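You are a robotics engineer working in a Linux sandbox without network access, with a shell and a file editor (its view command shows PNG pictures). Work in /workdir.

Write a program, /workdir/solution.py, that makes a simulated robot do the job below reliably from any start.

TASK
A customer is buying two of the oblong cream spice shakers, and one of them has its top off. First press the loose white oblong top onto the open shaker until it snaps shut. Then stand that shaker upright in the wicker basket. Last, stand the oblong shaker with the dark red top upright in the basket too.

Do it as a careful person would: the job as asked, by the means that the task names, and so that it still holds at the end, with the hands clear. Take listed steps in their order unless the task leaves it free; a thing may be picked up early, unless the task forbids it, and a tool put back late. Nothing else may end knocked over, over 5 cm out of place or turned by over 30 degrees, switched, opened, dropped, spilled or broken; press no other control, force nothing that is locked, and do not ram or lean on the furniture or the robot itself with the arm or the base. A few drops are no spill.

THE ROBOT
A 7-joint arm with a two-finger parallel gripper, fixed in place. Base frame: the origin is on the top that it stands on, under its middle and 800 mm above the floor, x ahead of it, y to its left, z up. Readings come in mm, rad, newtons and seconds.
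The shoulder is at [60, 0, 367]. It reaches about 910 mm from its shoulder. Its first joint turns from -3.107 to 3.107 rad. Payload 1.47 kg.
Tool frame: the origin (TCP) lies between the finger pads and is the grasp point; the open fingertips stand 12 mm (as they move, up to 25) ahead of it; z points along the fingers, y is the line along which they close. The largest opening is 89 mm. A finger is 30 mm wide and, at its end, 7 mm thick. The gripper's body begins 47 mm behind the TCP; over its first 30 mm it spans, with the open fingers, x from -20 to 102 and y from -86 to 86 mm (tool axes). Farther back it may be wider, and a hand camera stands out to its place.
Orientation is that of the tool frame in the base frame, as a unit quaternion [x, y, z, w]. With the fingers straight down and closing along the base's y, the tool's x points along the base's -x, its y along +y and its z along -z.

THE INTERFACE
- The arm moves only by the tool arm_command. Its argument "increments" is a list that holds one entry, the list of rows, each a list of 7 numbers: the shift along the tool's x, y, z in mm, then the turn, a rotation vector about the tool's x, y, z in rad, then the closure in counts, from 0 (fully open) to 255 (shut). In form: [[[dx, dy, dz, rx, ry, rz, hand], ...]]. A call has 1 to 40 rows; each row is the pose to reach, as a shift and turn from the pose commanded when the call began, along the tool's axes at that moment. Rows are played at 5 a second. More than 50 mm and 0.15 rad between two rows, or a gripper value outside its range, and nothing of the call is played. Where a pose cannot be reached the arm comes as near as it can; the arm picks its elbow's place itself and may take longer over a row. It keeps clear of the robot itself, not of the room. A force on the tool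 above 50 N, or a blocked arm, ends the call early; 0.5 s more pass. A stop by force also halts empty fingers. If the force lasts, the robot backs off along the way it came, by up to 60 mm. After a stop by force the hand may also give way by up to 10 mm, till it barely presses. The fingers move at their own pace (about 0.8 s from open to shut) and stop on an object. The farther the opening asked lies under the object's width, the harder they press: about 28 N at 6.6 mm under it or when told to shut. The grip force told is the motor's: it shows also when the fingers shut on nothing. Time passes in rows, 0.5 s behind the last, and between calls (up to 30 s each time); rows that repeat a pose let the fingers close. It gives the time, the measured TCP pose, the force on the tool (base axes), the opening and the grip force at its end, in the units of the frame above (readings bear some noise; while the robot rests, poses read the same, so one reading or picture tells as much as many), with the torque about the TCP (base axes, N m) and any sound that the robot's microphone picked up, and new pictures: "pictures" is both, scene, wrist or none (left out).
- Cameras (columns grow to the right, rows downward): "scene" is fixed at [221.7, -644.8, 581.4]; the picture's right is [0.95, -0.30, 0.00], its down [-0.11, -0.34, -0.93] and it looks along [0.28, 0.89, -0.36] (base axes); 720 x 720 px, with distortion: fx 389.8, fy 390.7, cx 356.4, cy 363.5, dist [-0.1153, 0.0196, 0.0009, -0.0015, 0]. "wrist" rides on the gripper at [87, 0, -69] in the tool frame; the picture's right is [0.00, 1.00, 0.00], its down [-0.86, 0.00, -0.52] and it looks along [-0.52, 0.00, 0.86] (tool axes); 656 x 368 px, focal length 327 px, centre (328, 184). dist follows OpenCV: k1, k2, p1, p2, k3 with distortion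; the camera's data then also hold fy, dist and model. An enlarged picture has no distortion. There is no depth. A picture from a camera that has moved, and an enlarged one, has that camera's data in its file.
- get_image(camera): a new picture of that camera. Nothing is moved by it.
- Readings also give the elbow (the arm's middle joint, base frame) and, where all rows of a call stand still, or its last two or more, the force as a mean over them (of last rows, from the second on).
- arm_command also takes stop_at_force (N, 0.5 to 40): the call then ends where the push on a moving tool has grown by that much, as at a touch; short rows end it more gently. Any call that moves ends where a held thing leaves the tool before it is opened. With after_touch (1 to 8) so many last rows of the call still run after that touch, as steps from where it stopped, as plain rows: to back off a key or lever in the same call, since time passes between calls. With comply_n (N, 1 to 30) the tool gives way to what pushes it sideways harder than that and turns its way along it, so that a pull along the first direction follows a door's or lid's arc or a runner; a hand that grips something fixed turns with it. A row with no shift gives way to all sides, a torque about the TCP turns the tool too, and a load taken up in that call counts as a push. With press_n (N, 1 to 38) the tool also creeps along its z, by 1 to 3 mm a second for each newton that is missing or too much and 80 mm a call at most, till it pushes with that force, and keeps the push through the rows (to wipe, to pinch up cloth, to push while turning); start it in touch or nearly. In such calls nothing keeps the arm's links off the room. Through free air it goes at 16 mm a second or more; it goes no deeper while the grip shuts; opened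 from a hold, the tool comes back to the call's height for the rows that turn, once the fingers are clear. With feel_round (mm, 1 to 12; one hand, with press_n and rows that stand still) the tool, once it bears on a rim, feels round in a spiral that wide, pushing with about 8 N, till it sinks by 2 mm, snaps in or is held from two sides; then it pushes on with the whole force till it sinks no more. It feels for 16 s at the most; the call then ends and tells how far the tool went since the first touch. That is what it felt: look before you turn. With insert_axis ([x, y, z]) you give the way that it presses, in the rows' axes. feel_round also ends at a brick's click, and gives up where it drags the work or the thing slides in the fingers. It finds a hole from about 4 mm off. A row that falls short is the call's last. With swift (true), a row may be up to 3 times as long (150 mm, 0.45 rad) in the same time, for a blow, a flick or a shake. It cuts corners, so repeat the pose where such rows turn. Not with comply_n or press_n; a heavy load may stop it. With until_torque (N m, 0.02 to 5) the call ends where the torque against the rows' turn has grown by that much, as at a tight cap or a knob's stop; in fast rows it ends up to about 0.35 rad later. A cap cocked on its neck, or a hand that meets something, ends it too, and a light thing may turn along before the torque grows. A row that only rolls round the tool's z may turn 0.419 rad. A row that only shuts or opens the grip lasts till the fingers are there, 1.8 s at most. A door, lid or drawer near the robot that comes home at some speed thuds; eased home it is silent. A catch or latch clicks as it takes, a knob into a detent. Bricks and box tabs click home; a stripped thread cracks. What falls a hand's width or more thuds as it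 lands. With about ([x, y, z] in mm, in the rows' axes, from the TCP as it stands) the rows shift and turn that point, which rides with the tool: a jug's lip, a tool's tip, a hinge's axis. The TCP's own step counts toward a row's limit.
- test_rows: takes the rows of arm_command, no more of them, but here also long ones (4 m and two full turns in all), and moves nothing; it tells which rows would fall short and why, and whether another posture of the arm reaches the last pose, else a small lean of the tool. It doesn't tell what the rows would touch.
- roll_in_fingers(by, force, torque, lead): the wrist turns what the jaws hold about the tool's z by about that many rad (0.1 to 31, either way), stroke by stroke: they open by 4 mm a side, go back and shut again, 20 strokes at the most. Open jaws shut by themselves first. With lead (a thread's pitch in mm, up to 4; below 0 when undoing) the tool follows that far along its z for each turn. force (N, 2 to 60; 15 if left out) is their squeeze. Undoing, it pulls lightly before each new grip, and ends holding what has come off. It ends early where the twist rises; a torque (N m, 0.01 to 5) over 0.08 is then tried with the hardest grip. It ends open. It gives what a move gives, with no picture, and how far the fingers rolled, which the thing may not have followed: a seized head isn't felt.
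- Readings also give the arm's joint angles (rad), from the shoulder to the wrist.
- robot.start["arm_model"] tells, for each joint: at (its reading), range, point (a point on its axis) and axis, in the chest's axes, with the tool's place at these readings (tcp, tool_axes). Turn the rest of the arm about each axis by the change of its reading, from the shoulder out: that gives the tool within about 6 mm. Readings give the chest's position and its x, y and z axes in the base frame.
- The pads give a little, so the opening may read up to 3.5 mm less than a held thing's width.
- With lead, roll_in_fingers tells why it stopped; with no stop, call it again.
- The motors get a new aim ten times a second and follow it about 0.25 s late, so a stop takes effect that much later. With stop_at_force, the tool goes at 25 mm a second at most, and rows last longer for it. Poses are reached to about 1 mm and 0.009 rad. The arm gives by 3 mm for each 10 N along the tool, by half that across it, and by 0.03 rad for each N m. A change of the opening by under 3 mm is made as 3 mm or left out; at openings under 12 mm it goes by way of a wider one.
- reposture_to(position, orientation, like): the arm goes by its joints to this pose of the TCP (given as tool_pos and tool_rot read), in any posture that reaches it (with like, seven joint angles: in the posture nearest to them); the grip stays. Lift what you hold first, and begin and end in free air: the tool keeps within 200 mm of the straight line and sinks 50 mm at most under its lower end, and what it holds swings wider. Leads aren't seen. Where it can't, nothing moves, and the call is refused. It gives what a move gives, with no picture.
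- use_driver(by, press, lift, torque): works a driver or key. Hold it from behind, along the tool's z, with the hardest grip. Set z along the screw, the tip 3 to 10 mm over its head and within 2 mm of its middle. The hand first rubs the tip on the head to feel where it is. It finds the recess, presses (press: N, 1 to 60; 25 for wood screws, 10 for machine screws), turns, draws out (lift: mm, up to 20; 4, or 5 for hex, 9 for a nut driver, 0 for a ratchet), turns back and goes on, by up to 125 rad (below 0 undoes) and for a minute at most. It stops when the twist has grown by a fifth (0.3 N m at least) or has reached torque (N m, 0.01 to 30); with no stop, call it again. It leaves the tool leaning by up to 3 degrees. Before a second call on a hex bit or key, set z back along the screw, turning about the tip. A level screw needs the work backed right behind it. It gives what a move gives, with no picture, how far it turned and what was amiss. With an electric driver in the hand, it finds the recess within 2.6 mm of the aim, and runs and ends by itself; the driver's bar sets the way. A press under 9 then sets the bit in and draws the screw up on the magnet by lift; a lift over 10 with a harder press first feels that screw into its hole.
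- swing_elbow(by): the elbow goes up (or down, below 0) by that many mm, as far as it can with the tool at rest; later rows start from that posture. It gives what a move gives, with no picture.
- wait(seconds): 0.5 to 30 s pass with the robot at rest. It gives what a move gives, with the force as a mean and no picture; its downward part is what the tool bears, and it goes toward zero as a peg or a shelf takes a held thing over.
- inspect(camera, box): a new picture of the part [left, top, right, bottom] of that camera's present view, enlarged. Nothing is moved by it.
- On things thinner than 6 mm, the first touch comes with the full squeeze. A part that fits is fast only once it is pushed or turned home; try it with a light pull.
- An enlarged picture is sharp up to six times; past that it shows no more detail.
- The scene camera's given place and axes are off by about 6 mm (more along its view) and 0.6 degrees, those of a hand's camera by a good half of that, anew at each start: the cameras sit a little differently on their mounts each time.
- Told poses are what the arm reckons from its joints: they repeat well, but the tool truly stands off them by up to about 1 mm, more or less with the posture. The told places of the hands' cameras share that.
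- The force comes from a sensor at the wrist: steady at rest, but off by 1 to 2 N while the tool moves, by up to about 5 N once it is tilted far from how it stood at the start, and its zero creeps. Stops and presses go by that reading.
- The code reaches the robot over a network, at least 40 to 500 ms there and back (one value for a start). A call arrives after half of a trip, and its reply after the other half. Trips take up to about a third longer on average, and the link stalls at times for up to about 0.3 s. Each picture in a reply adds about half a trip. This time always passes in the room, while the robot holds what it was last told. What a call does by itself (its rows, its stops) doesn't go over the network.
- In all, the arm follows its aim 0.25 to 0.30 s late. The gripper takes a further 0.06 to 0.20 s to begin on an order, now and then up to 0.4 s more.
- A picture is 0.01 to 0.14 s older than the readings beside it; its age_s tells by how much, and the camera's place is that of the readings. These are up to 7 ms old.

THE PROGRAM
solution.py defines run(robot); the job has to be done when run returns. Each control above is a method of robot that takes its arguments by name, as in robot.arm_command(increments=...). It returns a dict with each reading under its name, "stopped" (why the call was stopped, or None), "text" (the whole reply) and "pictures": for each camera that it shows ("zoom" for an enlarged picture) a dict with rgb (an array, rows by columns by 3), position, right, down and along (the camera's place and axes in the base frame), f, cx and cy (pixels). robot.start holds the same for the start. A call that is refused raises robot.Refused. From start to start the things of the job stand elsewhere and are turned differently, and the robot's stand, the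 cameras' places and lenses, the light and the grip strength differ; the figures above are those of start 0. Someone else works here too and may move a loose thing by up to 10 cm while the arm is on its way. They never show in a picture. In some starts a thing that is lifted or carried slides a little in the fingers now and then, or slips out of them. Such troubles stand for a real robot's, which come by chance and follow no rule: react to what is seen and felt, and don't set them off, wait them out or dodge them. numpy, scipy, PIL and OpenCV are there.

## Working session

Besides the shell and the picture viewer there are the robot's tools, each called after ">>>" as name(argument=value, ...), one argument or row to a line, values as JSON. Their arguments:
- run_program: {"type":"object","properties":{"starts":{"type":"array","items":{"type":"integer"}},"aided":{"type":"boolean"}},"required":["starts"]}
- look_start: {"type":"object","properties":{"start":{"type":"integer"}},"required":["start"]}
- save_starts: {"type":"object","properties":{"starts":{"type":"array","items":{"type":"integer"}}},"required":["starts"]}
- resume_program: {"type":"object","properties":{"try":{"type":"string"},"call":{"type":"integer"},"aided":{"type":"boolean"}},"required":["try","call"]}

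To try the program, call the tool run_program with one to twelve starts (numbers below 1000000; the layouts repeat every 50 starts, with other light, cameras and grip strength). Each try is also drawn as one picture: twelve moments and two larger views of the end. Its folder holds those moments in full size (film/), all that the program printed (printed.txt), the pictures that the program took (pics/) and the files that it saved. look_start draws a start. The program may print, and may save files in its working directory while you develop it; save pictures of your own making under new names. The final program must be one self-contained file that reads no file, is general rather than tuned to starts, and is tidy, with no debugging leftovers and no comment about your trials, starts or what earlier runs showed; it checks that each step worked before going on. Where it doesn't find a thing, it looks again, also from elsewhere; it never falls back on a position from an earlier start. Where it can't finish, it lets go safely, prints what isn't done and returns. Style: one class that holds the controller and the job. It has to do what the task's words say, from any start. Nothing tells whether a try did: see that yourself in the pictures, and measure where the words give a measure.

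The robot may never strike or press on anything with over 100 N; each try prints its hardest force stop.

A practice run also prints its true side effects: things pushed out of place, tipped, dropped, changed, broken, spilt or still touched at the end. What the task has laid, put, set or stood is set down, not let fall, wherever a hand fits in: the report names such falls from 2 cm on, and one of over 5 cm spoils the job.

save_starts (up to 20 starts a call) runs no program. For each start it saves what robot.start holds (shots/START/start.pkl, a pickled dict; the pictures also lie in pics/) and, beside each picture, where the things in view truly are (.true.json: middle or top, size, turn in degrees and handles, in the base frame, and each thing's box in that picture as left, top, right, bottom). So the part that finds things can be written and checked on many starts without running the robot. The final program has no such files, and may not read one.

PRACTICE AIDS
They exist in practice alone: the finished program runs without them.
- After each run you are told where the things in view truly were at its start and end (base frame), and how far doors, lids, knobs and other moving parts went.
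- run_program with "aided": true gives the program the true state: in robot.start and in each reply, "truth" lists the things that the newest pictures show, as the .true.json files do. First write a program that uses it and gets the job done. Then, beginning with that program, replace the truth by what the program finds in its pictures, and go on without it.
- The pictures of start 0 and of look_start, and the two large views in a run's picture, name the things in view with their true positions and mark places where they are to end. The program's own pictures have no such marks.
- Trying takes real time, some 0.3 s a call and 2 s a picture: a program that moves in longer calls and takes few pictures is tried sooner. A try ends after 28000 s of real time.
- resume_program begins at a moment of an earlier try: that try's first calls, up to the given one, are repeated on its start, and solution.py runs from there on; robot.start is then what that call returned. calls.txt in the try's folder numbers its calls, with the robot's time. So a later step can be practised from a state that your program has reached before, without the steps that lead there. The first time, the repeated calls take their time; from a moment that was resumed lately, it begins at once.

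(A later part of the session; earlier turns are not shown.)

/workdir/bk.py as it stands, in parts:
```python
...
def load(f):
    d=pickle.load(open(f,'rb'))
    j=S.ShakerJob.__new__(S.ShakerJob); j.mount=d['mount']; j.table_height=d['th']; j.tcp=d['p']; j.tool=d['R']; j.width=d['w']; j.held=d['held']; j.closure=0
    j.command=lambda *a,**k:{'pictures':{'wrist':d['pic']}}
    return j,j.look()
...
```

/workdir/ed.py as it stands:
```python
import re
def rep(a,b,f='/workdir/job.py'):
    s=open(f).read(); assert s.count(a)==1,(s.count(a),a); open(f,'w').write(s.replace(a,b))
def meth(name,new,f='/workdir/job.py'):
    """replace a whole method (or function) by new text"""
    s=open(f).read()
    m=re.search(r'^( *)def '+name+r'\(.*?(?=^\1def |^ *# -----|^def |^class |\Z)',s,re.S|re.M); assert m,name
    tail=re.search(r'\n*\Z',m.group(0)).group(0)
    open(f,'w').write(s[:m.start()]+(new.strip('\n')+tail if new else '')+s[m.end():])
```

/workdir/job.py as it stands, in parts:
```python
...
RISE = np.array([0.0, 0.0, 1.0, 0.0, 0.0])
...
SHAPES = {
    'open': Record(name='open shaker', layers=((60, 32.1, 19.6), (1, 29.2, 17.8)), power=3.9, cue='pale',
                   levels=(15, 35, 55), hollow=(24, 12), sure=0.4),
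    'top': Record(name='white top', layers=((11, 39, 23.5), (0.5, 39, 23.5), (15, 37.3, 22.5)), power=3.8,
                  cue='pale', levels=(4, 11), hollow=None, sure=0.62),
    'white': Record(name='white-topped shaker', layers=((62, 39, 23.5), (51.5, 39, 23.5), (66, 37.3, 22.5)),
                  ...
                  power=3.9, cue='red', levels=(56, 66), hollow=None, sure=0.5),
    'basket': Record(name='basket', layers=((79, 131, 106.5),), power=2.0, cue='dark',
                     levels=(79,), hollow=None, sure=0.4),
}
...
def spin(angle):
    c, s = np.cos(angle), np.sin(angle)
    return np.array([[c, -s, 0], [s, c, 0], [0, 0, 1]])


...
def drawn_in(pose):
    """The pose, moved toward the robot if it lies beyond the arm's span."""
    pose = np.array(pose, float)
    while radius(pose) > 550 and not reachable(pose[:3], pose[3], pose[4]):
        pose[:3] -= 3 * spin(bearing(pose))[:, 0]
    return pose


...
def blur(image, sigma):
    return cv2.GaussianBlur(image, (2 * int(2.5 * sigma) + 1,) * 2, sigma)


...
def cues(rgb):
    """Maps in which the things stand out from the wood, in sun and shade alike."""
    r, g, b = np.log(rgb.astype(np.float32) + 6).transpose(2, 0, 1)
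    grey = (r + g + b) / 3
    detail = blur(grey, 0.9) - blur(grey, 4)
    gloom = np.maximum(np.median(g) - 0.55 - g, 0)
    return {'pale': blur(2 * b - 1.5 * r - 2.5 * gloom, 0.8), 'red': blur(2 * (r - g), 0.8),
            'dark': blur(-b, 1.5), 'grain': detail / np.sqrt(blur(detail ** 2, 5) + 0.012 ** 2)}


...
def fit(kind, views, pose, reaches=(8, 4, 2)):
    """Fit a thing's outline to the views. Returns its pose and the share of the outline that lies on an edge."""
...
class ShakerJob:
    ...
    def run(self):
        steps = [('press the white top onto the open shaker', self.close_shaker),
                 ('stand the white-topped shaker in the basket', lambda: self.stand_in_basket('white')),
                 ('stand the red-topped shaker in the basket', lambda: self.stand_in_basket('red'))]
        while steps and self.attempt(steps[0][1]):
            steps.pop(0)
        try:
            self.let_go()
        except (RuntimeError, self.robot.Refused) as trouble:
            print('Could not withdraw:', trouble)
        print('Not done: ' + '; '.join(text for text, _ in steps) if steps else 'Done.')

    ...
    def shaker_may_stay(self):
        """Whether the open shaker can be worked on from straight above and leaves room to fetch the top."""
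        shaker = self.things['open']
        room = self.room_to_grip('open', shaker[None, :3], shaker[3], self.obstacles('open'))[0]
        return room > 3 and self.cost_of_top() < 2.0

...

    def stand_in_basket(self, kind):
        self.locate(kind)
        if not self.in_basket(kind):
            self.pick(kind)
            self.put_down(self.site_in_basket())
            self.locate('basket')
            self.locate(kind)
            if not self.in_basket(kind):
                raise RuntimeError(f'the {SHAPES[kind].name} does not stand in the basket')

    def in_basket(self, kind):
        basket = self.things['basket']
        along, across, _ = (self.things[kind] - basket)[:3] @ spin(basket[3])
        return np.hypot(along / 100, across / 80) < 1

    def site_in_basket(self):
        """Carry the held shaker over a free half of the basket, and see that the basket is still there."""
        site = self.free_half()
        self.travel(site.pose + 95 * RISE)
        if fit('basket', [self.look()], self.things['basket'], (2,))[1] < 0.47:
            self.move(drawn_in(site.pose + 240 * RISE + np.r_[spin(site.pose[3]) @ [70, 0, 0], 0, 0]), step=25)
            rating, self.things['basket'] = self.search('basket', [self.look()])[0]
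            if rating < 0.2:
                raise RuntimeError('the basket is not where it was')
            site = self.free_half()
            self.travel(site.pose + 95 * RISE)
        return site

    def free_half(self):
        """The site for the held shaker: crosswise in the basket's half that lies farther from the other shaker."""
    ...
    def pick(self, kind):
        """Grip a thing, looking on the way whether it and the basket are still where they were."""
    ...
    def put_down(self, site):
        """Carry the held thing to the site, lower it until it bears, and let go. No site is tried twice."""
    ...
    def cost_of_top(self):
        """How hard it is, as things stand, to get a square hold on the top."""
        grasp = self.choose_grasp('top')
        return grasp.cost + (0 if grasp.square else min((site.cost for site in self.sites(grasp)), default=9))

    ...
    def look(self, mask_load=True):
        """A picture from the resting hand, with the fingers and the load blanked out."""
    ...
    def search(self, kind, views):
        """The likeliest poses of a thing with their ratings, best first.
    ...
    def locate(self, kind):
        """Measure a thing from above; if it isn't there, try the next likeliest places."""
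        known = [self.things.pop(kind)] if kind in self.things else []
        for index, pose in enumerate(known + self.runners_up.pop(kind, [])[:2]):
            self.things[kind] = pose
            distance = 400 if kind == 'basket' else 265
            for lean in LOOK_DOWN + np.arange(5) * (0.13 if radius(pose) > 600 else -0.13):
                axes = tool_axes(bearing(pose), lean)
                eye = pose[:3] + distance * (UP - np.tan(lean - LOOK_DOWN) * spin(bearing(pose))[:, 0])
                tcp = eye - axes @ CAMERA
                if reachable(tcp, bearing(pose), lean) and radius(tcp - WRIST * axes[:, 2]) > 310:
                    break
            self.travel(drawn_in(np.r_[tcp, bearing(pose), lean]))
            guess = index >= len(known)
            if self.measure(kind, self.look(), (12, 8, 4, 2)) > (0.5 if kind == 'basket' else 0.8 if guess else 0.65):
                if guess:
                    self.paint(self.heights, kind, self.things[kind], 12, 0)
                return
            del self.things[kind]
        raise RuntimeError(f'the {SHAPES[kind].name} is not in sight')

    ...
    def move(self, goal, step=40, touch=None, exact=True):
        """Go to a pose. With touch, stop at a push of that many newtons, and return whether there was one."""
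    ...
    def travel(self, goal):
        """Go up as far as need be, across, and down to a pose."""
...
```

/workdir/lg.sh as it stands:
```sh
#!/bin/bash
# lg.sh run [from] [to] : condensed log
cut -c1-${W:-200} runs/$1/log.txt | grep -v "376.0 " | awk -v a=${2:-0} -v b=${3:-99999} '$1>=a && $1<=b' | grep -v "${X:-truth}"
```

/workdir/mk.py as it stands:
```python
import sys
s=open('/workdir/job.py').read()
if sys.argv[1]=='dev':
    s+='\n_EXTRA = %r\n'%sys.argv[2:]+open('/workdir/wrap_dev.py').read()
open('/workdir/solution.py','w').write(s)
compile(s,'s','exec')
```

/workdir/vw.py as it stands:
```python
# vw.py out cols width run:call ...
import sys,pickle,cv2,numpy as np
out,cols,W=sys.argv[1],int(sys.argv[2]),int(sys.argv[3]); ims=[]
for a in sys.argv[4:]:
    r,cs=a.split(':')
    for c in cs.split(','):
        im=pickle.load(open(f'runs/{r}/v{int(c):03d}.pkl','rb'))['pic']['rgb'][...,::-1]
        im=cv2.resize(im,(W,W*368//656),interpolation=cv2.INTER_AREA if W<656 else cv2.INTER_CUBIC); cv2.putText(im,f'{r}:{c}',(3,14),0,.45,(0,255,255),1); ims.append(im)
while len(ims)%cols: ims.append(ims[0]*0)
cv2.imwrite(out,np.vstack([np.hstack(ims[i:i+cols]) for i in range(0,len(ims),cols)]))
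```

```bash
cd /workdir && cp job.py job_v9.py && python3 - <<'EOF'
from ed import *
rep("""power=2.0, cue='dark',
                     levels=(79,), hollow=None, sure=0.4),""","""power=2.0, cue='brown',
                     levels=(79,), hollow=None, sure=0.45),""")
rep("""            'dark': blur(-b, 1.5), 'grain': detail / np.sqrt(blur(detail ** 2, 5) + 0.012 ** 2)}""",
"""            'brown': blur(2 * (r - g) - b, 1.5), 'dark': blur(-b, 1.5),
            'grain': detail / np.sqrt(blur(detail ** 2, 5) + 0.012 ** 2)}""")
rep("> (0.5 if kind == 'basket' else 0.8 if guess else 0.65):","> (0.8 if guess else 0.65):")
meth('site_in_basket','''    def site_in_basket(self):
        """Carry the held shaker over a free half of the basket; if that has moved, look for it from higher up."""
        for _ in range(3):
            site = self.free_half()
            self.travel(site.pose + 95 * RISE)
            if fit('basket', [self.look()], self.things['basket'], (2,))[1] > 0.57:
                return site
            self.move(drawn_in(site.pose + 240 * RISE + np.r_[spin(site.pose[3]) @ [70, 0, 0], 0, 0]), step=25)
            rating, found = self.search('basket', [self.look()])[0]
            if rating < 0.25:
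                break
            self.things['basket'] = found
        raise RuntimeError('the basket is not where it was')
''')
EOF
python3 - <<'EOF'
import pickle,numpy as np, job as S
from bk import load
np.set_printoptions(suppress=True,precision=2)
s=pickle.load(open('runs/049_start300/'+sorted(__import__('os').listdir('runs/049_start300'))[[n.startswith('state') for n in sorted(__import__('os').listdir('runs/049_start300'))].index(True)],'rb'))
for c in (187,189,220,222):
    j,v=load(f'runs/049_start300/v{c}.pkl'); j.origin,j.size,j.things=s['origin'],s['size'],{}
    print(c,[(round(r,2),p) for r,p in j.search('basket',[v])[:2]], S.fit('basket',[v],[457.4,-38,0,1.56],(2,)))
EOF
grep -n "def free_half" -B16 job.py | head -20; grep -l "fit basket.*q=0.[0-4]" runs/*/log.txt
```

```text
187 [(np.float64(0.19), array([459.29, -39.46,   0.  ,   1.59])), (np.float64(0.03), array([307.63,  15.56,   0.  ,  -0.07]))] (array([460.21, -38.57,   0.  ,   1.54]), np.float64(0.7002305392700934))
189 [(np.float64(0.47), array([457.96, -39.9 ,   0.  ,   1.57])), (np.float64(0.17), array([320.67, 291.63,   0.  ,   1.53]))] (array([457.52, -39.5 ,   0.  ,   1.56]), np.float64(0.8079594354658244))
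220 [(np.float64(0.09), array([438.77, -27.75,   0.  ,   1.72])), (np.float64(0.08), array([299.65, 125.82,   0.  ,   1.49]))] (array([456.61, -37.79,   0.  ,   1.59]), np.float64(0.6149653158174402))
222 [(np.float64(0.4), array([457.33, -39.55,   0.  ,   1.6 ])), (np.float64(0.16), array([254.27, 202.02,   0.  ,   0.38]))] (array([457.26, -39.13,   0.  ,   1.59]), np.float64(0.8409700509568029))
442-        return np.hypot(along / 100, across / 80) < 1
443-
444-    def site_in_basket(self):
445-        """Carry the held shaker over a free half of the basket; if that has moved, look for it from higher up."""
446-        for _ in range(3):
447-            site = self.free_half()
448-            self.travel(site.pose + 95 * RISE)
449-            if fit('basket', [self.look()], self.things['basket'], (2,))[1] > 0.57:
450-                return site
451-            self.move(drawn_in(site.pose + 240 * RISE + np.r_[spin(site.pose[3]) @ [70, 0, 0], 0, 0]), step=25)
452-            rating, found = self.search('basket', [self.look()])[0]
453-            if rating < 0.25:
454-                break
455-            self.things['basket'] = found
456-        raise RuntimeError('the basket is not where it was')
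457-
458:    def free_half(self):
runs/016_start24/log.txt
runs/018_start70/log.txt
runs/019_start80/log.txt
runs/020_start100/log.txt
runs/033_start228/log.txt
runs/049_start300/log.txt
```

```bash
cd /workdir && python3 - <<'EOF'
from ed import *
meth('site_in_basket','''    def site_in_basket(self):
        """Carry the held shaker over a free half of the basket; if that has moved, look for it from higher up."""
        site = self.free_half()
        self.travel(site.pose + 95 * RISE)
        if fit('basket', [self.look()], self.things['basket'], (2,))[1] < 0.57:
            self.move(drawn_in(site.pose + 240 * RISE + np.r_[spin(site.pose[3]) @ [70, 0, 0], 0, 0]), step=25)
            rating, found = self.search('basket', [self.look()])[0]
            if rating < 0.25:
                raise RuntimeError('the basket is not where it was')
            self.things['basket'] = found
            site = self.free_half()
            self.travel(site.pose + 95 * RISE)
        return site
''')
EOF
python3 mk.py dev; W=200 X='truth\|travel' ./lg.sh 049_start333 84 112;  python3 vw.py /tmp/a.png 2 800 049_start333:96,107 049_start314:105 049_start328:101
```

```text
  87  144.3      = pick {kind=top, pose=[762.3 -53.3 24.6 1.56 0.00], lean=0.00, width=47.00, yaw=0, opening=71.00, offset=[0.60 0.33 24.4], square=True, cost=-1.92} 
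  87  144.3   seat_top
  87  144.3     aim_top
  96  157.1       fit open [676.7 45.1 0.00 1.68] -> [677.1 44.2 0.00 1.68] 96.2deg q=0.99
  96  157.1       fit top [672.6 89.7 136.8 -1.46] -> [673.6 88.9 136.8 -1.45] -83.1deg q=0.67
  96  157.1      = aim_top [676.4 46.5 76.4 -1.47 0.00] 
 103  165.2     *  {'stop_at_force': 3} tcp [677.7, 46.6, 84.1] F [0.1, 0.4, 0.6] w 47.2 stopped in row 7: the force on the tool changed by as much as was asked; the commanded pos
 104  166.0     aim_top
 107  169.4       fit open [677.1 44.2 0.00 1.68] -> [677.3 44.3 0.00 1.70] 97.1deg q=0.99
 107  169.4       fit top [671.9 91.8 137.4 -1.41] -> [672.9 90.7 137.4 -1.39] -79.5deg q=0.53
 107  169.4      = aim_top [676.8 45.4 76.4 -1.52 0.00] 
```

View /tmp/a.png

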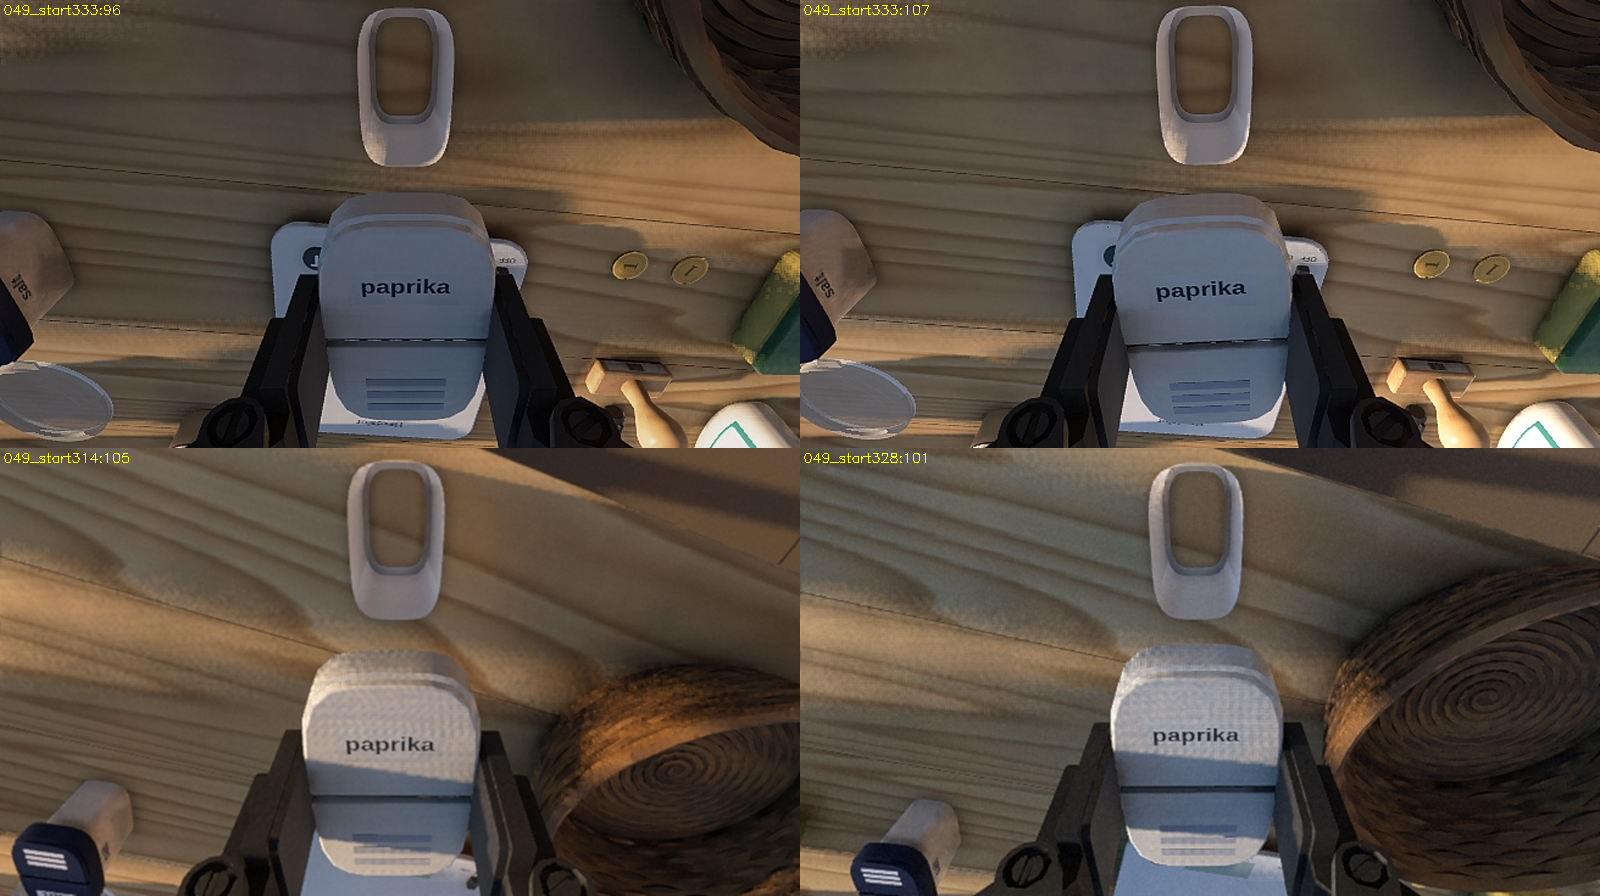

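```bash
cd /workdir && python3 - <<'EOF'
from ed import *
meth('stand_in_basket','''    def stand_in_basket(self, kind):
        if not self.in_basket(kind):
            self.pick(kind)
            self.put_down(self.site_in_basket())
            if not self.in_basket(kind):
                raise RuntimeError(f'the {SHAPES[kind].name} does not stand in the basket')
''')
rep('''    def in_basket(self, kind):
        basket = self.things['basket']
''','''    def in_basket(self, kind):
        """Look whether a shaker stands upright in the basket."""
        self.locate('basket')
        self.locate(kind)
        basket = self.things['basket']
''')
rep("return room > 3 and self.cost_of_top() < 2.0","return self.cost_of_top() < 2.0 and room > 3")
rep("""lambda: self.stand_in_basket('red'))]
""","""lambda: self.stand_in_basket('red')),
                 ('see that the white-topped shaker still stands there', lambda: self.stand_in_basket('white'))]
""")
EOF
python3 mk.py dev; awk 'length>120' job.py; python3 -m pyflakes job.py 2>&1 | head; sed -n 262,285p job.py; sed -n 428,462p job.py
```

```text
python3.13: No module named pyflakes
class ShakerJob:
    """The controller, with what it knows of the table, and the job."""

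    def __init__(self, robot):
        self.robot = robot
        self.closure = 0.0
        self.held = None
        self.snapped = False
        self.upturned = False
        self.mount = Record(shift=np.zeros(3), turn=np.zeros(3), zoom=1.0, known=False)
        self.table_height = 0.0
        self.columns = [0.0, SURVEY_STEP, -SURVEY_STEP]
        self.things = {}
        self.runners_up = {}
        self.heights = None
        self.read(robot.start)

    # ------------------------------------------------------------ the job

    def run(self):
        steps = [('press the white top onto the open shaker', self.close_shaker),
                 ('stand the white-topped shaker in the basket', lambda: self.stand_in_basket('white')),
            raise RuntimeError('the top did not snap shut')

    def stand_in_basket(self, kind):
        if not self.in_basket(kind):
            self.pick(kind)
            self.put_down(self.site_in_basket())
            if not self.in_basket(kind):
                raise RuntimeError(f'the {SHAPES[kind].name} does not stand in the basket')

    def in_basket(self, kind):
        """Look whether a shaker stands upright in the basket."""
        self.locate('basket')
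        self.locate(kind)
        basket = self.things['basket']
        along, across, _ = (self.things[kind] - basket)[:3] @ spin(basket[3])
        return np.hypot(along / 100, across / 80) < 1

    def site_in_basket(self):
        """Carry the held shaker over a free half of the basket; if that has moved, look for it from higher up."""
        site = self.free_half()
        self.travel(site.pose + 95 * RISE)
        if fit('basket', [self.look()], self.things['basket'], (2,))[1] < 0.57:
            self.move(drawn_in(site.pose + 240 * RISE + np.r_[spin(site.pose[3]) @ [70, 0, 0], 0, 0]), step=25)
            rating, found = self.search('basket', [self.look()])[0]
            if rating < 0.25:
                raise RuntimeError('the basket is not where it was')
            self.things['basket'] = found
            site = self.free_half()
            self.travel(site.pose + 95 * RISE)
        return site

    def free_half(self):
        """The site for the held shaker: crosswise in the basket's half that lies farther from the other shaker."""
        grasp, basket = self.held, self.things['basket']
        halves = [basket[:3] + side * spin(basket[3])[:, 0] + BASKET_FLOOR * UP for side in (-42, 42)]
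```

>>> run_program(
  starts=[300,356,363,374,385,389],
)

```text
start 300: the program ran to its end; ended at 382 s after 201 calls; force stops 0; side effects: none; picture: runs/050_start300/film.png
truly, at the start (base frame, mm): paprika-labeled shaker middle [819.0, 143.0, 30.0], turned -41.0 degrees; wicker basket middle [459.0, -37.0, 41.0], turned 90.0 degrees; pepper-labeled shaker middle [270.0, 20.0, 30.0], turned -90.0 degrees; pepper-labeled shaker top middle [270.0, 20.0, 59.0], turned -90.0 degrees; pepper-labeled shaker flap middle [270.0, -4.0, 65.0], turned to -0.0 degrees (shut 0.0, open 120.0); coin middle [455.0, 160.0, 1.0], turned -20.0 degrees; coin middle [500.0, 160.0, 1.0], turned -90.0 degrees; sponge middle [360.0, 180.0, 16.0]; spray bottle trigger middle [314.0, 386.0, 225.0], turned to -0.0 degrees (shut 0.0, open 20.0); scale power switch middle [598.0, 164.0, 22.0], slid to 0.0 (shut 0.0, open 8.0); rubber stamp middle [460.0, 270.0, 39.0], turned 0.0 degrees; spray bottle middle [320.0, 350.0, 135.0], turned -80.0 degrees; kitchen scale tare button middle [720.0, 164.0, 19.0], slid to -0.0 (shut 0.0, open 2.0); marker cap middle [449.0, 339.0, 10.0], turned 8.0 degrees; kitchen scale middle [665.0, 250.0, 9.0], turned 0.0 degrees
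truly, at the end (base frame, mm): paprika-labeled shaker middle [457.0, -79.0, 37.0], turned 1.0 degrees; wicker basket middle [459.0, -37.0, 41.0], turned 90.0 degrees; pepper-labeled shaker middle [455.0, 5.0, 37.0], turned -179.0 degrees; paprika-labeled shaker flap middle [475.0, -78.0, 72.0], turned to -0.0 degrees (shut 0.0, open 120.0); paprika-labeled shaker top middle [457.0, -79.0, 66.0], turned 1.0 degrees; pepper-labeled shaker flap middle [431.0, 5.0, 72.0], turned to -0.0 degrees (shut 0.0, open 120.0); pepper-labeled shaker top middle [455.0, 5.0, 66.0], turned -179.0 degrees; coin middle [455.0, 160.0, 1.0], turned -20.0 degrees; coin middle [500.0, 160.0, 1.0], turned -90.0 degrees; scale power switch middle [598.0, 164.0, 22.0], slid to 0.0 (shut 0.0, open 8.0); sponge middle [360.0, 180.0, 16.0]; rubber stamp middle [460.0, 270.0, 39.0], turned 0.0 degrees; kitchen scale tare button middle [720.0, 164.0, 19.0], slid to -0.0 (shut 0.0, open 2.0); kitchen scale middle [665.0, 250.0, 9.0], turned 0.0 degrees
truly, parts that move: pepper-labeled shaker flap turns from 0 (shut) to 120 (open) degrees: -0 at the start, -0 to -0 on the way, -0 at the end; spray bottle trigger turns from 0 (shut) to 20 (open) degrees: -0 at the start, -0 to -0 on the way, -0 at the end; scale power switch slides from 0 (shut) to 8 (open) mm: 0 at the start, 0 to 0 on the way, 0 at the end; kitchen scale tare button slides from 0 (shut) to 2 (open) mm: -0 at the start, -0 to -0 on the way, -0 at the end; paprika-labeled shaker flap turns from 0 (shut) to 120 (open) degrees: -0 at the start, -0 to -0 on the way, -0 at the end; salt-labeled shaker flap turns from 0 (shut) to 120 (open) degrees: -0 at the start, -0 to -0 on the way, -0 at the end; cash box key turns from 0 (shut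) to 90 (open) degrees: 0 at the start, 0 to 0 on the way, 0 at the end; dial turns from 0 (shut) to 355 (open) degrees: 0 at the start, 0 to 0 on the way, 0 at the end
Done.
calls 201 time 382.1

start 356: the program ran to its end; ended at 334 s after 205 calls; force stops 0; side effects: none; picture: runs/050_start356/film.png
truly, at the start (base frame, mm): paprika-labeled shaker middle [798.0, 131.0, 30.0], turned -60.0 degrees; wicker basket middle [476.0, -31.0, 41.0], turned 179.0 degrees; pepper-labeled shaker middle [270.0, 20.0, 30.0], turned -90.0 degrees; spray bottle trigger middle [314.0, 386.0, 225.0], turned to -0.0 degrees (shut 0.0, open 20.0); spray bottle middle [320.0, 350.0, 135.0], turned -80.0 degrees; rubber stamp middle [460.0, 270.0, 39.0], turned 0.0 degrees; marker cap middle [449.0, 339.0, 10.0], turned 8.0 degrees; marker pen middle [442.0, 390.0, 9.0], turned 8.0 degrees; sponge middle [360.0, 180.0, 16.0]; coin middle [455.0, 160.0, 1.0], turned -20.0 degrees; paper bag middle [250.0, 570.0, 98.0]; coin middle [500.0, 160.0, 1.0], turned -90.0 degrees; ink pad middle [190.0, 310.0, 7.0], turned -90.0 degrees; cash box key middle [630.0, 457.0, 37.0], turned to 0.0 degrees (shut 0.0, open 90.0); scale power switch middle [598.0, 164.0, 22.0], slid to 0.0 (shut 0.0, open 8.0); cash box lid middle [630.0, 547.0, 76.0], turned to -0.0 degrees (shut 0.0, open 105.0)
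truly, at the end (base frame, mm): paprika-labeled shaker middle [517.0, -34.0, 37.0], turned -92.0 degrees; wicker basket middle [476.0, -31.0, 41.0], turned 179.0 degrees; pepper-labeled shaker middle [433.0, -29.0, 37.0], turned 87.0 degrees; paprika-labeled shaker flap middle [518.0, -15.0, 72.0], turned to -0.0 degrees (shut 0.0, open 120.0); paprika-labeled shaker top middle [517.0, -34.0, 66.0], turned 87.0 degrees; pepper-labeled shaker flap middle [434.0, -5.0, 72.0], turned to -0.0 degrees (shut 0.0, open 120.0); pepper-labeled shaker top middle [433.0, -29.0, 66.0], turned 87.0 degrees; coin middle [500.0, 160.0, 1.0], turned -90.0 degrees; coin middle [455.0, 160.0, 1.0], turned -20.0 degrees; scale power switch middle [598.0, 164.0, 22.0], slid to 0.0 (shut 0.0, open 8.0); sponge middle [360.0, 180.0, 16.0]; rubber stamp middle [460.0, 270.0, 39.0], turned 0.0 degrees; kitchen scale middle [665.0, 250.0, 9.0], turned 0.0 degrees; marker cap middle [449.0, 339.0, 10.0], turned 8.0 degrees; spray bottle middle [320.0, 350.0, 135.0], turned -80.0 degrees
truly, parts that move: spray bottle trigger turns from 0 (shut) to 20 (open) degrees: -0 at the start, -0 to -0 on the way, -0 at the end; cash box key turns from 0 (shut) to 90 (open) degrees: 0 at the start, 0 to 0 on the way, 0 at the end; scale power switch slides from 0 (shut) to 8 (open) mm: 0 at the start, 0 to 0 on the way, 0 at the end; cash box lid turns from 0 (shut) to 105 (open) degrees: -0 at the start, -0 to -0 on the way, -0 at the end; pepper-labeled shaker flap turns from 0 (shut) to 120 (open) degrees: -0 at the start, -0 to -0 on the way, -0 at the end; paprika-labeled shaker flap turns from 0 (shut) to 120 (open) degrees: -0 at the start, -0 to -0 on the way, -0 at the end; salt-labeled shaker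 flap turns from 0 (shut) to 120 (open) degrees: -0 at the start, -0 to -0 on the way, -0 at the end; kitchen scale tare button slides from 0 (shut) to 2 (open) mm: -0 at the start, -0 to -0 on the way, -0 at the end
Done.
calls 205 time 333.9

start 363: the program ran to its end; ended at 497 s after 245 calls; force stops 0; side effects: none; picture: runs/050_start363/film.png
truly, at the start (base frame, mm): paprika-labeled shaker middle [803.0, 156.0, 30.0], turned -122.0 degrees; wicker basket middle [568.0, -7.0, 41.0], turned 9.0 degrees; pepper-labeled shaker middle [270.0, 20.0, 30.0], turned -90.0 degrees; pepper-labeled shaker flap middle [270.0, -4.0, 65.0], turned to -0.0 degrees (shut 0.0, open 120.0); pepper-labeled shaker top middle [270.0, 20.0, 59.0], turned -90.0 degrees; scale power switch middle [598.0, 164.0, 22.0], slid to 0.0 (shut 0.0, open 8.0); coin middle [500.0, 160.0, 1.0], turned -90.0 degrees; coin middle [455.0, 160.0, 1.0], turned -20.0 degrees; sponge middle [360.0, 180.0, 16.0]; rubber stamp middle [460.0, 270.0, 39.0], turned 0.0 degrees; kitchen scale tare button middle [720.0, 164.0, 19.0], slid to -0.0 (shut 0.0, open 2.0); spray bottle trigger middle [314.0, 386.0, 225.0], turned to -0.0 degrees (shut 0.0, open 20.0); kitchen scale middle [665.0, 250.0, 9.0], turned 0.0 degrees
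truly, at the end (base frame, mm): paprika-labeled shaker middle [607.0, 0.0, 37.0], turned 97.0 degrees; wicker basket middle [568.0, -7.0, 41.0], turned 9.0 degrees; pepper-labeled shaker middle [526.0, -13.0, 37.0], turned 97.0 degrees; paprika-labeled shaker flap middle [610.0, -19.0, 72.0], turned to -0.0 degrees (shut 0.0, open 120.0); pepper-labeled shaker flap middle [523.0, 10.0, 72.0], turned to -0.0 degrees (shut 0.0, open 120.0); paprika-labeled shaker top middle [607.0, 0.0, 66.0], turned -82.0 degrees; pepper-labeled shaker top middle [526.0, -13.0, 66.0], turned 97.0 degrees; scale power switch middle [598.0, 164.0, 22.0], slid to 0.0 (shut 0.0, open 8.0); coin middle [500.0, 160.0, 1.0], turned -90.0 degrees; coin middle [455.0, 160.0, 1.0], turned -20.0 degrees; kitchen scale tare button middle [720.0, 164.0, 19.0], slid to -0.0 (shut 0.0, open 2.0); kitchen scale middle [665.0, 250.0, 9.0], turned 0.0 degrees; sponge middle [360.0, 180.0, 16.0]; rubber stamp middle [460.0, 270.0, 39.0], turned 0.0 degrees; marker cap middle [449.0, 339.0, 10.0], turned 8.0 degrees; salt-labeled shaker flap middle [916.0, 170.0, 65.0], turned to -0.0 degrees (shut 0.0, open 120.0)
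truly, parts that move: pepper-labeled shaker flap turns from 0 (shut) to 120 (open) degrees: -0 at the start, -0 to -0 on the way, -0 at the end; scale power switch slides from 0 (shut) to 8 (open) mm: 0 at the start, 0 to 0 on the way, 0 at the end; kitchen scale tare button slides from 0 (shut) to 2 (open) mm: -0 at the start, -0 to -0 on the way, -0 at the end; spray bottle trigger turns from 0 (shut) to 20 (open) degrees: -0 at the start, -0 to -0 on the way, -0 at the end; paprika-labeled shaker flap turns from 0 (shut) to 120 (open) degrees: -0 at the start, -0 to -0 on the way, -0 at the end; salt-labeled shaker flap turns from 0 (shut) to 120 (open) degrees: -0 at the start, -0 to -0 on the way, -0 at the end; cash box key turns from 0 (shut) to 90 (open) degrees: 0 at the start, 0 to 0 on the way, 0 at the end; dial turns from 0 (shut) to 355 (open) degrees: 0 at the start, 0 to 0 on the way, 0 at the end
Trouble: missed the open shaker
Done.
calls 245 time 497.3

start 374: the program ran to its end; ended at 403 s after 204 calls; force stops 0; side effects: none; picture: runs/050_start374/film.png
truly, at the start (base frame, mm): paprika-labeled shaker middle [827.0, 239.0, 30.0], turned -151.0 degrees; wicker basket middle [594.0, -47.0, 41.0], turned 166.0 degrees; pepper-labeled shaker middle [270.0, 20.0, 30.0], turned -90.0 degrees; spray bottle trigger middle [314.0, 386.0, 225.0], turned to -0.0 degrees (shut 0.0, open 20.0); spray bottle middle [320.0, 350.0, 135.0], turned -80.0 degrees; paper bag middle [250.0, 570.0, 98.0]; rubber stamp middle [460.0, 270.0, 39.0], turned 0.0 degrees; marker cap middle [449.0, 339.0, 10.0], turned 8.0 degrees; marker pen middle [442.0, 390.0, 9.0], turned 8.0 degrees; sponge middle [360.0, 180.0, 16.0]; ink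 pad middle [190.0, 310.0, 7.0], turned -90.0 degrees; price card middle [195.0, 435.0, 0.0], turned 0.0 degrees; coin middle [455.0, 160.0, 1.0], turned -20.0 degrees; coin middle [500.0, 160.0, 1.0], turned -90.0 degrees; pepper-labeled shaker top middle [270.0, 20.0, 59.0], turned -90.0 degrees
truly, at the end (base frame, mm): paprika-labeled shaker middle [633.0, -60.0, 37.0], turned -105.0 degrees; wicker basket middle [594.0, -47.0, 41.0], turned 166.0 degrees; pepper-labeled shaker middle [552.0, -35.0, 37.0], turned -105.0 degrees; paprika-labeled shaker flap middle [628.0, -78.0, 72.0], turned to -0.0 degrees (shut 0.0, open 120.0); pepper-labeled shaker flap middle [545.0, -58.0, 72.0], turned to -0.0 degrees (shut 0.0, open 120.0); paprika-labeled shaker top middle [633.0, -60.0, 66.0], turned -105.0 degrees; pepper-labeled shaker top middle [552.0, -35.0, 66.0], turned -105.0 degrees; scale power switch middle [598.0, 164.0, 22.0], slid to 0.0 (shut 0.0, open 8.0); coin middle [500.0, 160.0, 1.0], turned -90.0 degrees; kitchen scale tare button middle [720.0, 164.0, 19.0], slid to -0.0 (shut 0.0, open 2.0); coin middle [455.0, 160.0, 1.0], turned -20.0 degrees; kitchen scale middle [665.0, 250.0, 9.0], turned 0.0 degrees; sponge middle [360.0, 180.0, 16.0]; rubber stamp middle [460.0, 270.0, 39.0], turned 0.0 degrees; salt-labeled shaker flap middle [916.0, 170.0, 65.0], turned to -0.0 degrees (shut 0.0, open 120.0); salt-labeled shaker top middle [915.0, 190.0, 59.0], turned -86.0 degrees
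truly, parts that move: spray bottle trigger turns from 0 (shut) to 20 (open) degrees: -0 at the start, -0 to -0 on the way, -0 at the end; pepper-labeled shaker flap turns from 0 (shut) to 120 (open) degrees: -0 at the start, -0 to -0 on the way, -0 at the end; scale power switch slides from 0 (shut) to 8 (open) mm: 0 at the start, 0 to 0 on the way, 0 at the end; paprika-labeled shaker flap turns from 0 (shut) to 120 (open) degrees: -0 at the start, -0 to -0 on the way, -0 at the end; salt-labeled shaker flap turns from 0 (shut) to 120 (open) degrees: -0 at the start, -0 to -0 on the way, -0 at the end; kitchen scale tare button slides from 0 (shut) to 2 (open) mm: -0 at the start, -0 to -0 on the way, -0 at the end; cash box key turns from 0 (shut) to 90 (open) degrees: 0 at the start, 0 to 0 on the way, 0 at the end; dial turns from 0 (shut) to 355 (open) degrees: 0 at the start, 0 to 0 on the way, 0 at the end
Done.
calls 204 time 403.2

start 385: the program ran to its end; ended at 324 s after 198 calls; force stops 0; side effects: none; picture: runs/050_start385/film.png
truly, at the start (base frame, mm): paprika-labeled shaker middle [881.0, -109.0, 30.0], turned 62.0 degrees; wicker basket middle [500.0, 0.0, 41.0], turned 0.0 degrees; pepper-labeled shaker middle [270.0, 20.0, 30.0], turned -90.0 degrees; spray bottle trigger middle [314.0, 386.0, 225.0], turned to -0.0 degrees (shut 0.0, open 20.0); spray bottle middle [320.0, 350.0, 135.0], turned -80.0 degrees; rubber stamp middle [460.0, 270.0, 39.0], turned 0.0 degrees; marker cap middle [449.0, 339.0, 10.0], turned 8.0 degrees; marker pen middle [442.0, 390.0, 9.0], turned 8.0 degrees; sponge middle [360.0, 180.0, 16.0]; coin middle [455.0, 160.0, 1.0], turned -20.0 degrees; coin middle [500.0, 160.0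, 1.0], turned -90.0 degrees; cash box key middle [630.0, 457.0, 37.0], turned to 0.0 degrees (shut 0.0, open 90.0); paper bag middle [250.0, 570.0, 98.0]; scale power switch middle [598.0, 164.0, 22.0], slid to 0.0 (shut 0.0, open 8.0); cash box lid middle [630.0, 547.0, 76.0], turned to -0.0 degrees (shut 0.0, open 105.0); ink pad middle [190.0, 310.0, 7.0], turned -90.0 degrees
truly, at the end (base frame, mm): paprika-labeled shaker middle [540.0, -3.0, 37.0], turned 89.0 degrees; wicker basket middle [500.0, 0.0, 41.0], turned 0.0 degrees; pepper-labeled shaker middle [457.0, 0.0, 37.0], turned -91.0 degrees; paprika-labeled shaker flap middle [540.0, -21.0, 72.0], turned to -0.0 degrees (shut 0.0, open 120.0); pepper-labeled shaker flap middle [457.0, -24.0, 72.0], turned to -0.0 degrees (shut 0.0, open 120.0); paprika-labeled shaker top middle [540.0, -3.0, 66.0], turned -92.0 degrees; pepper-labeled shaker top middle [457.0, 0.0, 66.0], turned -91.0 degrees; coin middle [500.0, 160.0, 1.0], turned -90.0 degrees; coin middle [455.0, 160.0, 1.0], turned -20.0 degrees; scale power switch middle [598.0, 164.0, 22.0], slid to 0.0 (shut 0.0, open 8.0); sponge middle [360.0, 180.0, 16.0]; rubber stamp middle [460.0, 270.0, 39.0], turned 0.0 degrees; kitchen scale tare button middle [720.0, 164.0, 19.0], slid to -0.0 (shut 0.0, open 2.0); kitchen scale middle [665.0, 250.0, 9.0], turned 0.0 degrees; marker cap middle [449.0, 339.0, 10.0], turned 8.0 degrees; spray bottle middle [320.0, 350.0, 135.0], turned -80.0 degrees
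truly, parts that move: spray bottle trigger turns from 0 (shut) to 20 (open) degrees: -0 at the start, -0 to -0 on the way, -0 at the end; cash box key turns from 0 (shut) to 90 (open) degrees: 0 at the start, 0 to 0 on the way, 0 at the end; scale power switch slides from 0 (shut) to 8 (open) mm: 0 at the start, 0 to 0 on the way, 0 at the end; cash box lid turns from 0 (shut) to 105 (open) degrees: -0 at the start, -0 to -0 on the way, -0 at the end; pepper-labeled shaker flap turns from 0 (shut) to 120 (open) degrees: -0 at the start, -0 to -0 on the way, -0 at the end; paprika-labeled shaker flap turns from 0 (shut) to 120 (open) degrees: -0 at the start, -0 to -0 on the way, -0 at the end; salt-labeled shaker flap turns from 0 (shut) to 120 (open) degrees: -0 at the start, -0 to -0 on the way, -0 at the end; kitchen scale tare button slides from 0 (shut) to 2 (open) mm: -0 at the start, -0 to -0 on the way, -0 at the end
Done.
calls 198 time 324.5

start 389: the program ran to its end; ended at 842 s after 521 calls; force stops 0; side effects: none; picture: runs/050_start389/film.png
truly, at the start (base frame, mm): paprika-labeled shaker middle [659.0, -35.0, 30.0], turned 173.0 degrees; wicker basket middle [447.0, -34.0, 41.0], turned 2.0 degrees; pepper-labeled shaker middle [270.0, 20.0, 30.0], turned -90.0 degrees; pepper-labeled shaker flap middle [270.0, -4.0, 65.0], turned to -0.0 degrees (shut 0.0, open 120.0); pepper-labeled shaker top middle [270.0, 20.0, 59.0], turned -90.0 degrees
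truly, at the end (base frame, mm): paprika-labeled shaker middle [485.0, -35.0, 37.0], turned 91.0 degrees; wicker basket middle [447.0, -34.0, 41.0], turned 2.0 degrees; pepper-labeled shaker middle [404.0, -36.0, 37.0], turned -85.0 degrees; paprika-labeled shaker flap middle [485.0, -16.0, 72.0], turned to -0.0 degrees (shut 0.0, open 120.0); paprika-labeled shaker top middle [485.0, -35.0, 66.0], turned 91.0 degrees; pepper-labeled shaker flap middle [406.0, -60.0, 72.0], turned to -0.0 degrees (shut 0.0, open 120.0); pepper-labeled shaker top middle [404.0, -36.0, 66.0], turned -85.0 degrees; coin middle [455.0, 160.0, 1.0], turned -20.0 degrees; coin middle [500.0, 160.0, 1.0], turned -90.0 degrees; scale power switch middle [598.0, 164.0, 22.0], slid to 0.0 (shut 0.0, open 8.0); sponge middle [360.0, 180.0, 16.0]; rubber stamp middle [460.0, 270.0, 39.0], turned 0.0 degrees; kitchen scale tare button middle [720.0, 164.0, 19.0], slid to -0.0 (shut 0.0, open 2.0); kitchen scale middle [665.0, 250.0, 9.0], turned 0.0 degrees; spray bottle middle [320.0, 350.0, 135.0], turned -80.0 degrees
truly, parts that move: pepper-labeled shaker flap turns from 0 (shut) to 120 (open) degrees: -0 at the start, -0 to -0 on the way, -0 at the end; scale power switch slides from 0 (shut) to 8 (open) mm: 0 at the start, 0 to 0 on the way, 0 at the end; paprika-labeled shaker flap turns from 0 (shut) to 120 (open) degrees: -0 at the start, -0 to 0.1 on the way, -0 at the end; salt-labeled shaker flap turns from 0 (shut) to 120 (open) degrees: -0 at the start, -0 to -0 on the way, -0 at the end; kitchen scale tare button slides from 0 (shut) to 2 (open) mm: -0 at the start, -0 to -0 on the way, -0 at the end; cash box key turns from 0 (shut) to 90 (open) degrees: 0 at the start, 0 to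 0 on the way, 0 at the end; dial turns from 0 (shut) to 355 (open) degrees: 0 at the start, 0 to 0 on the way, 0 at the end; cash box lid turns from 0 (shut) to 105 (open) degrees: -0 at the start, -0 to -0 on the way, -0 at the end
Trouble: the white top slipped out of the fingers
Trouble: the white top slipped out of the fingers
Trouble: the white top slipped out of the fingers
Trouble: the white top slipped out of the fingers
Trouble: the white top is not in sight
Done.
calls 521 time 842.2
```

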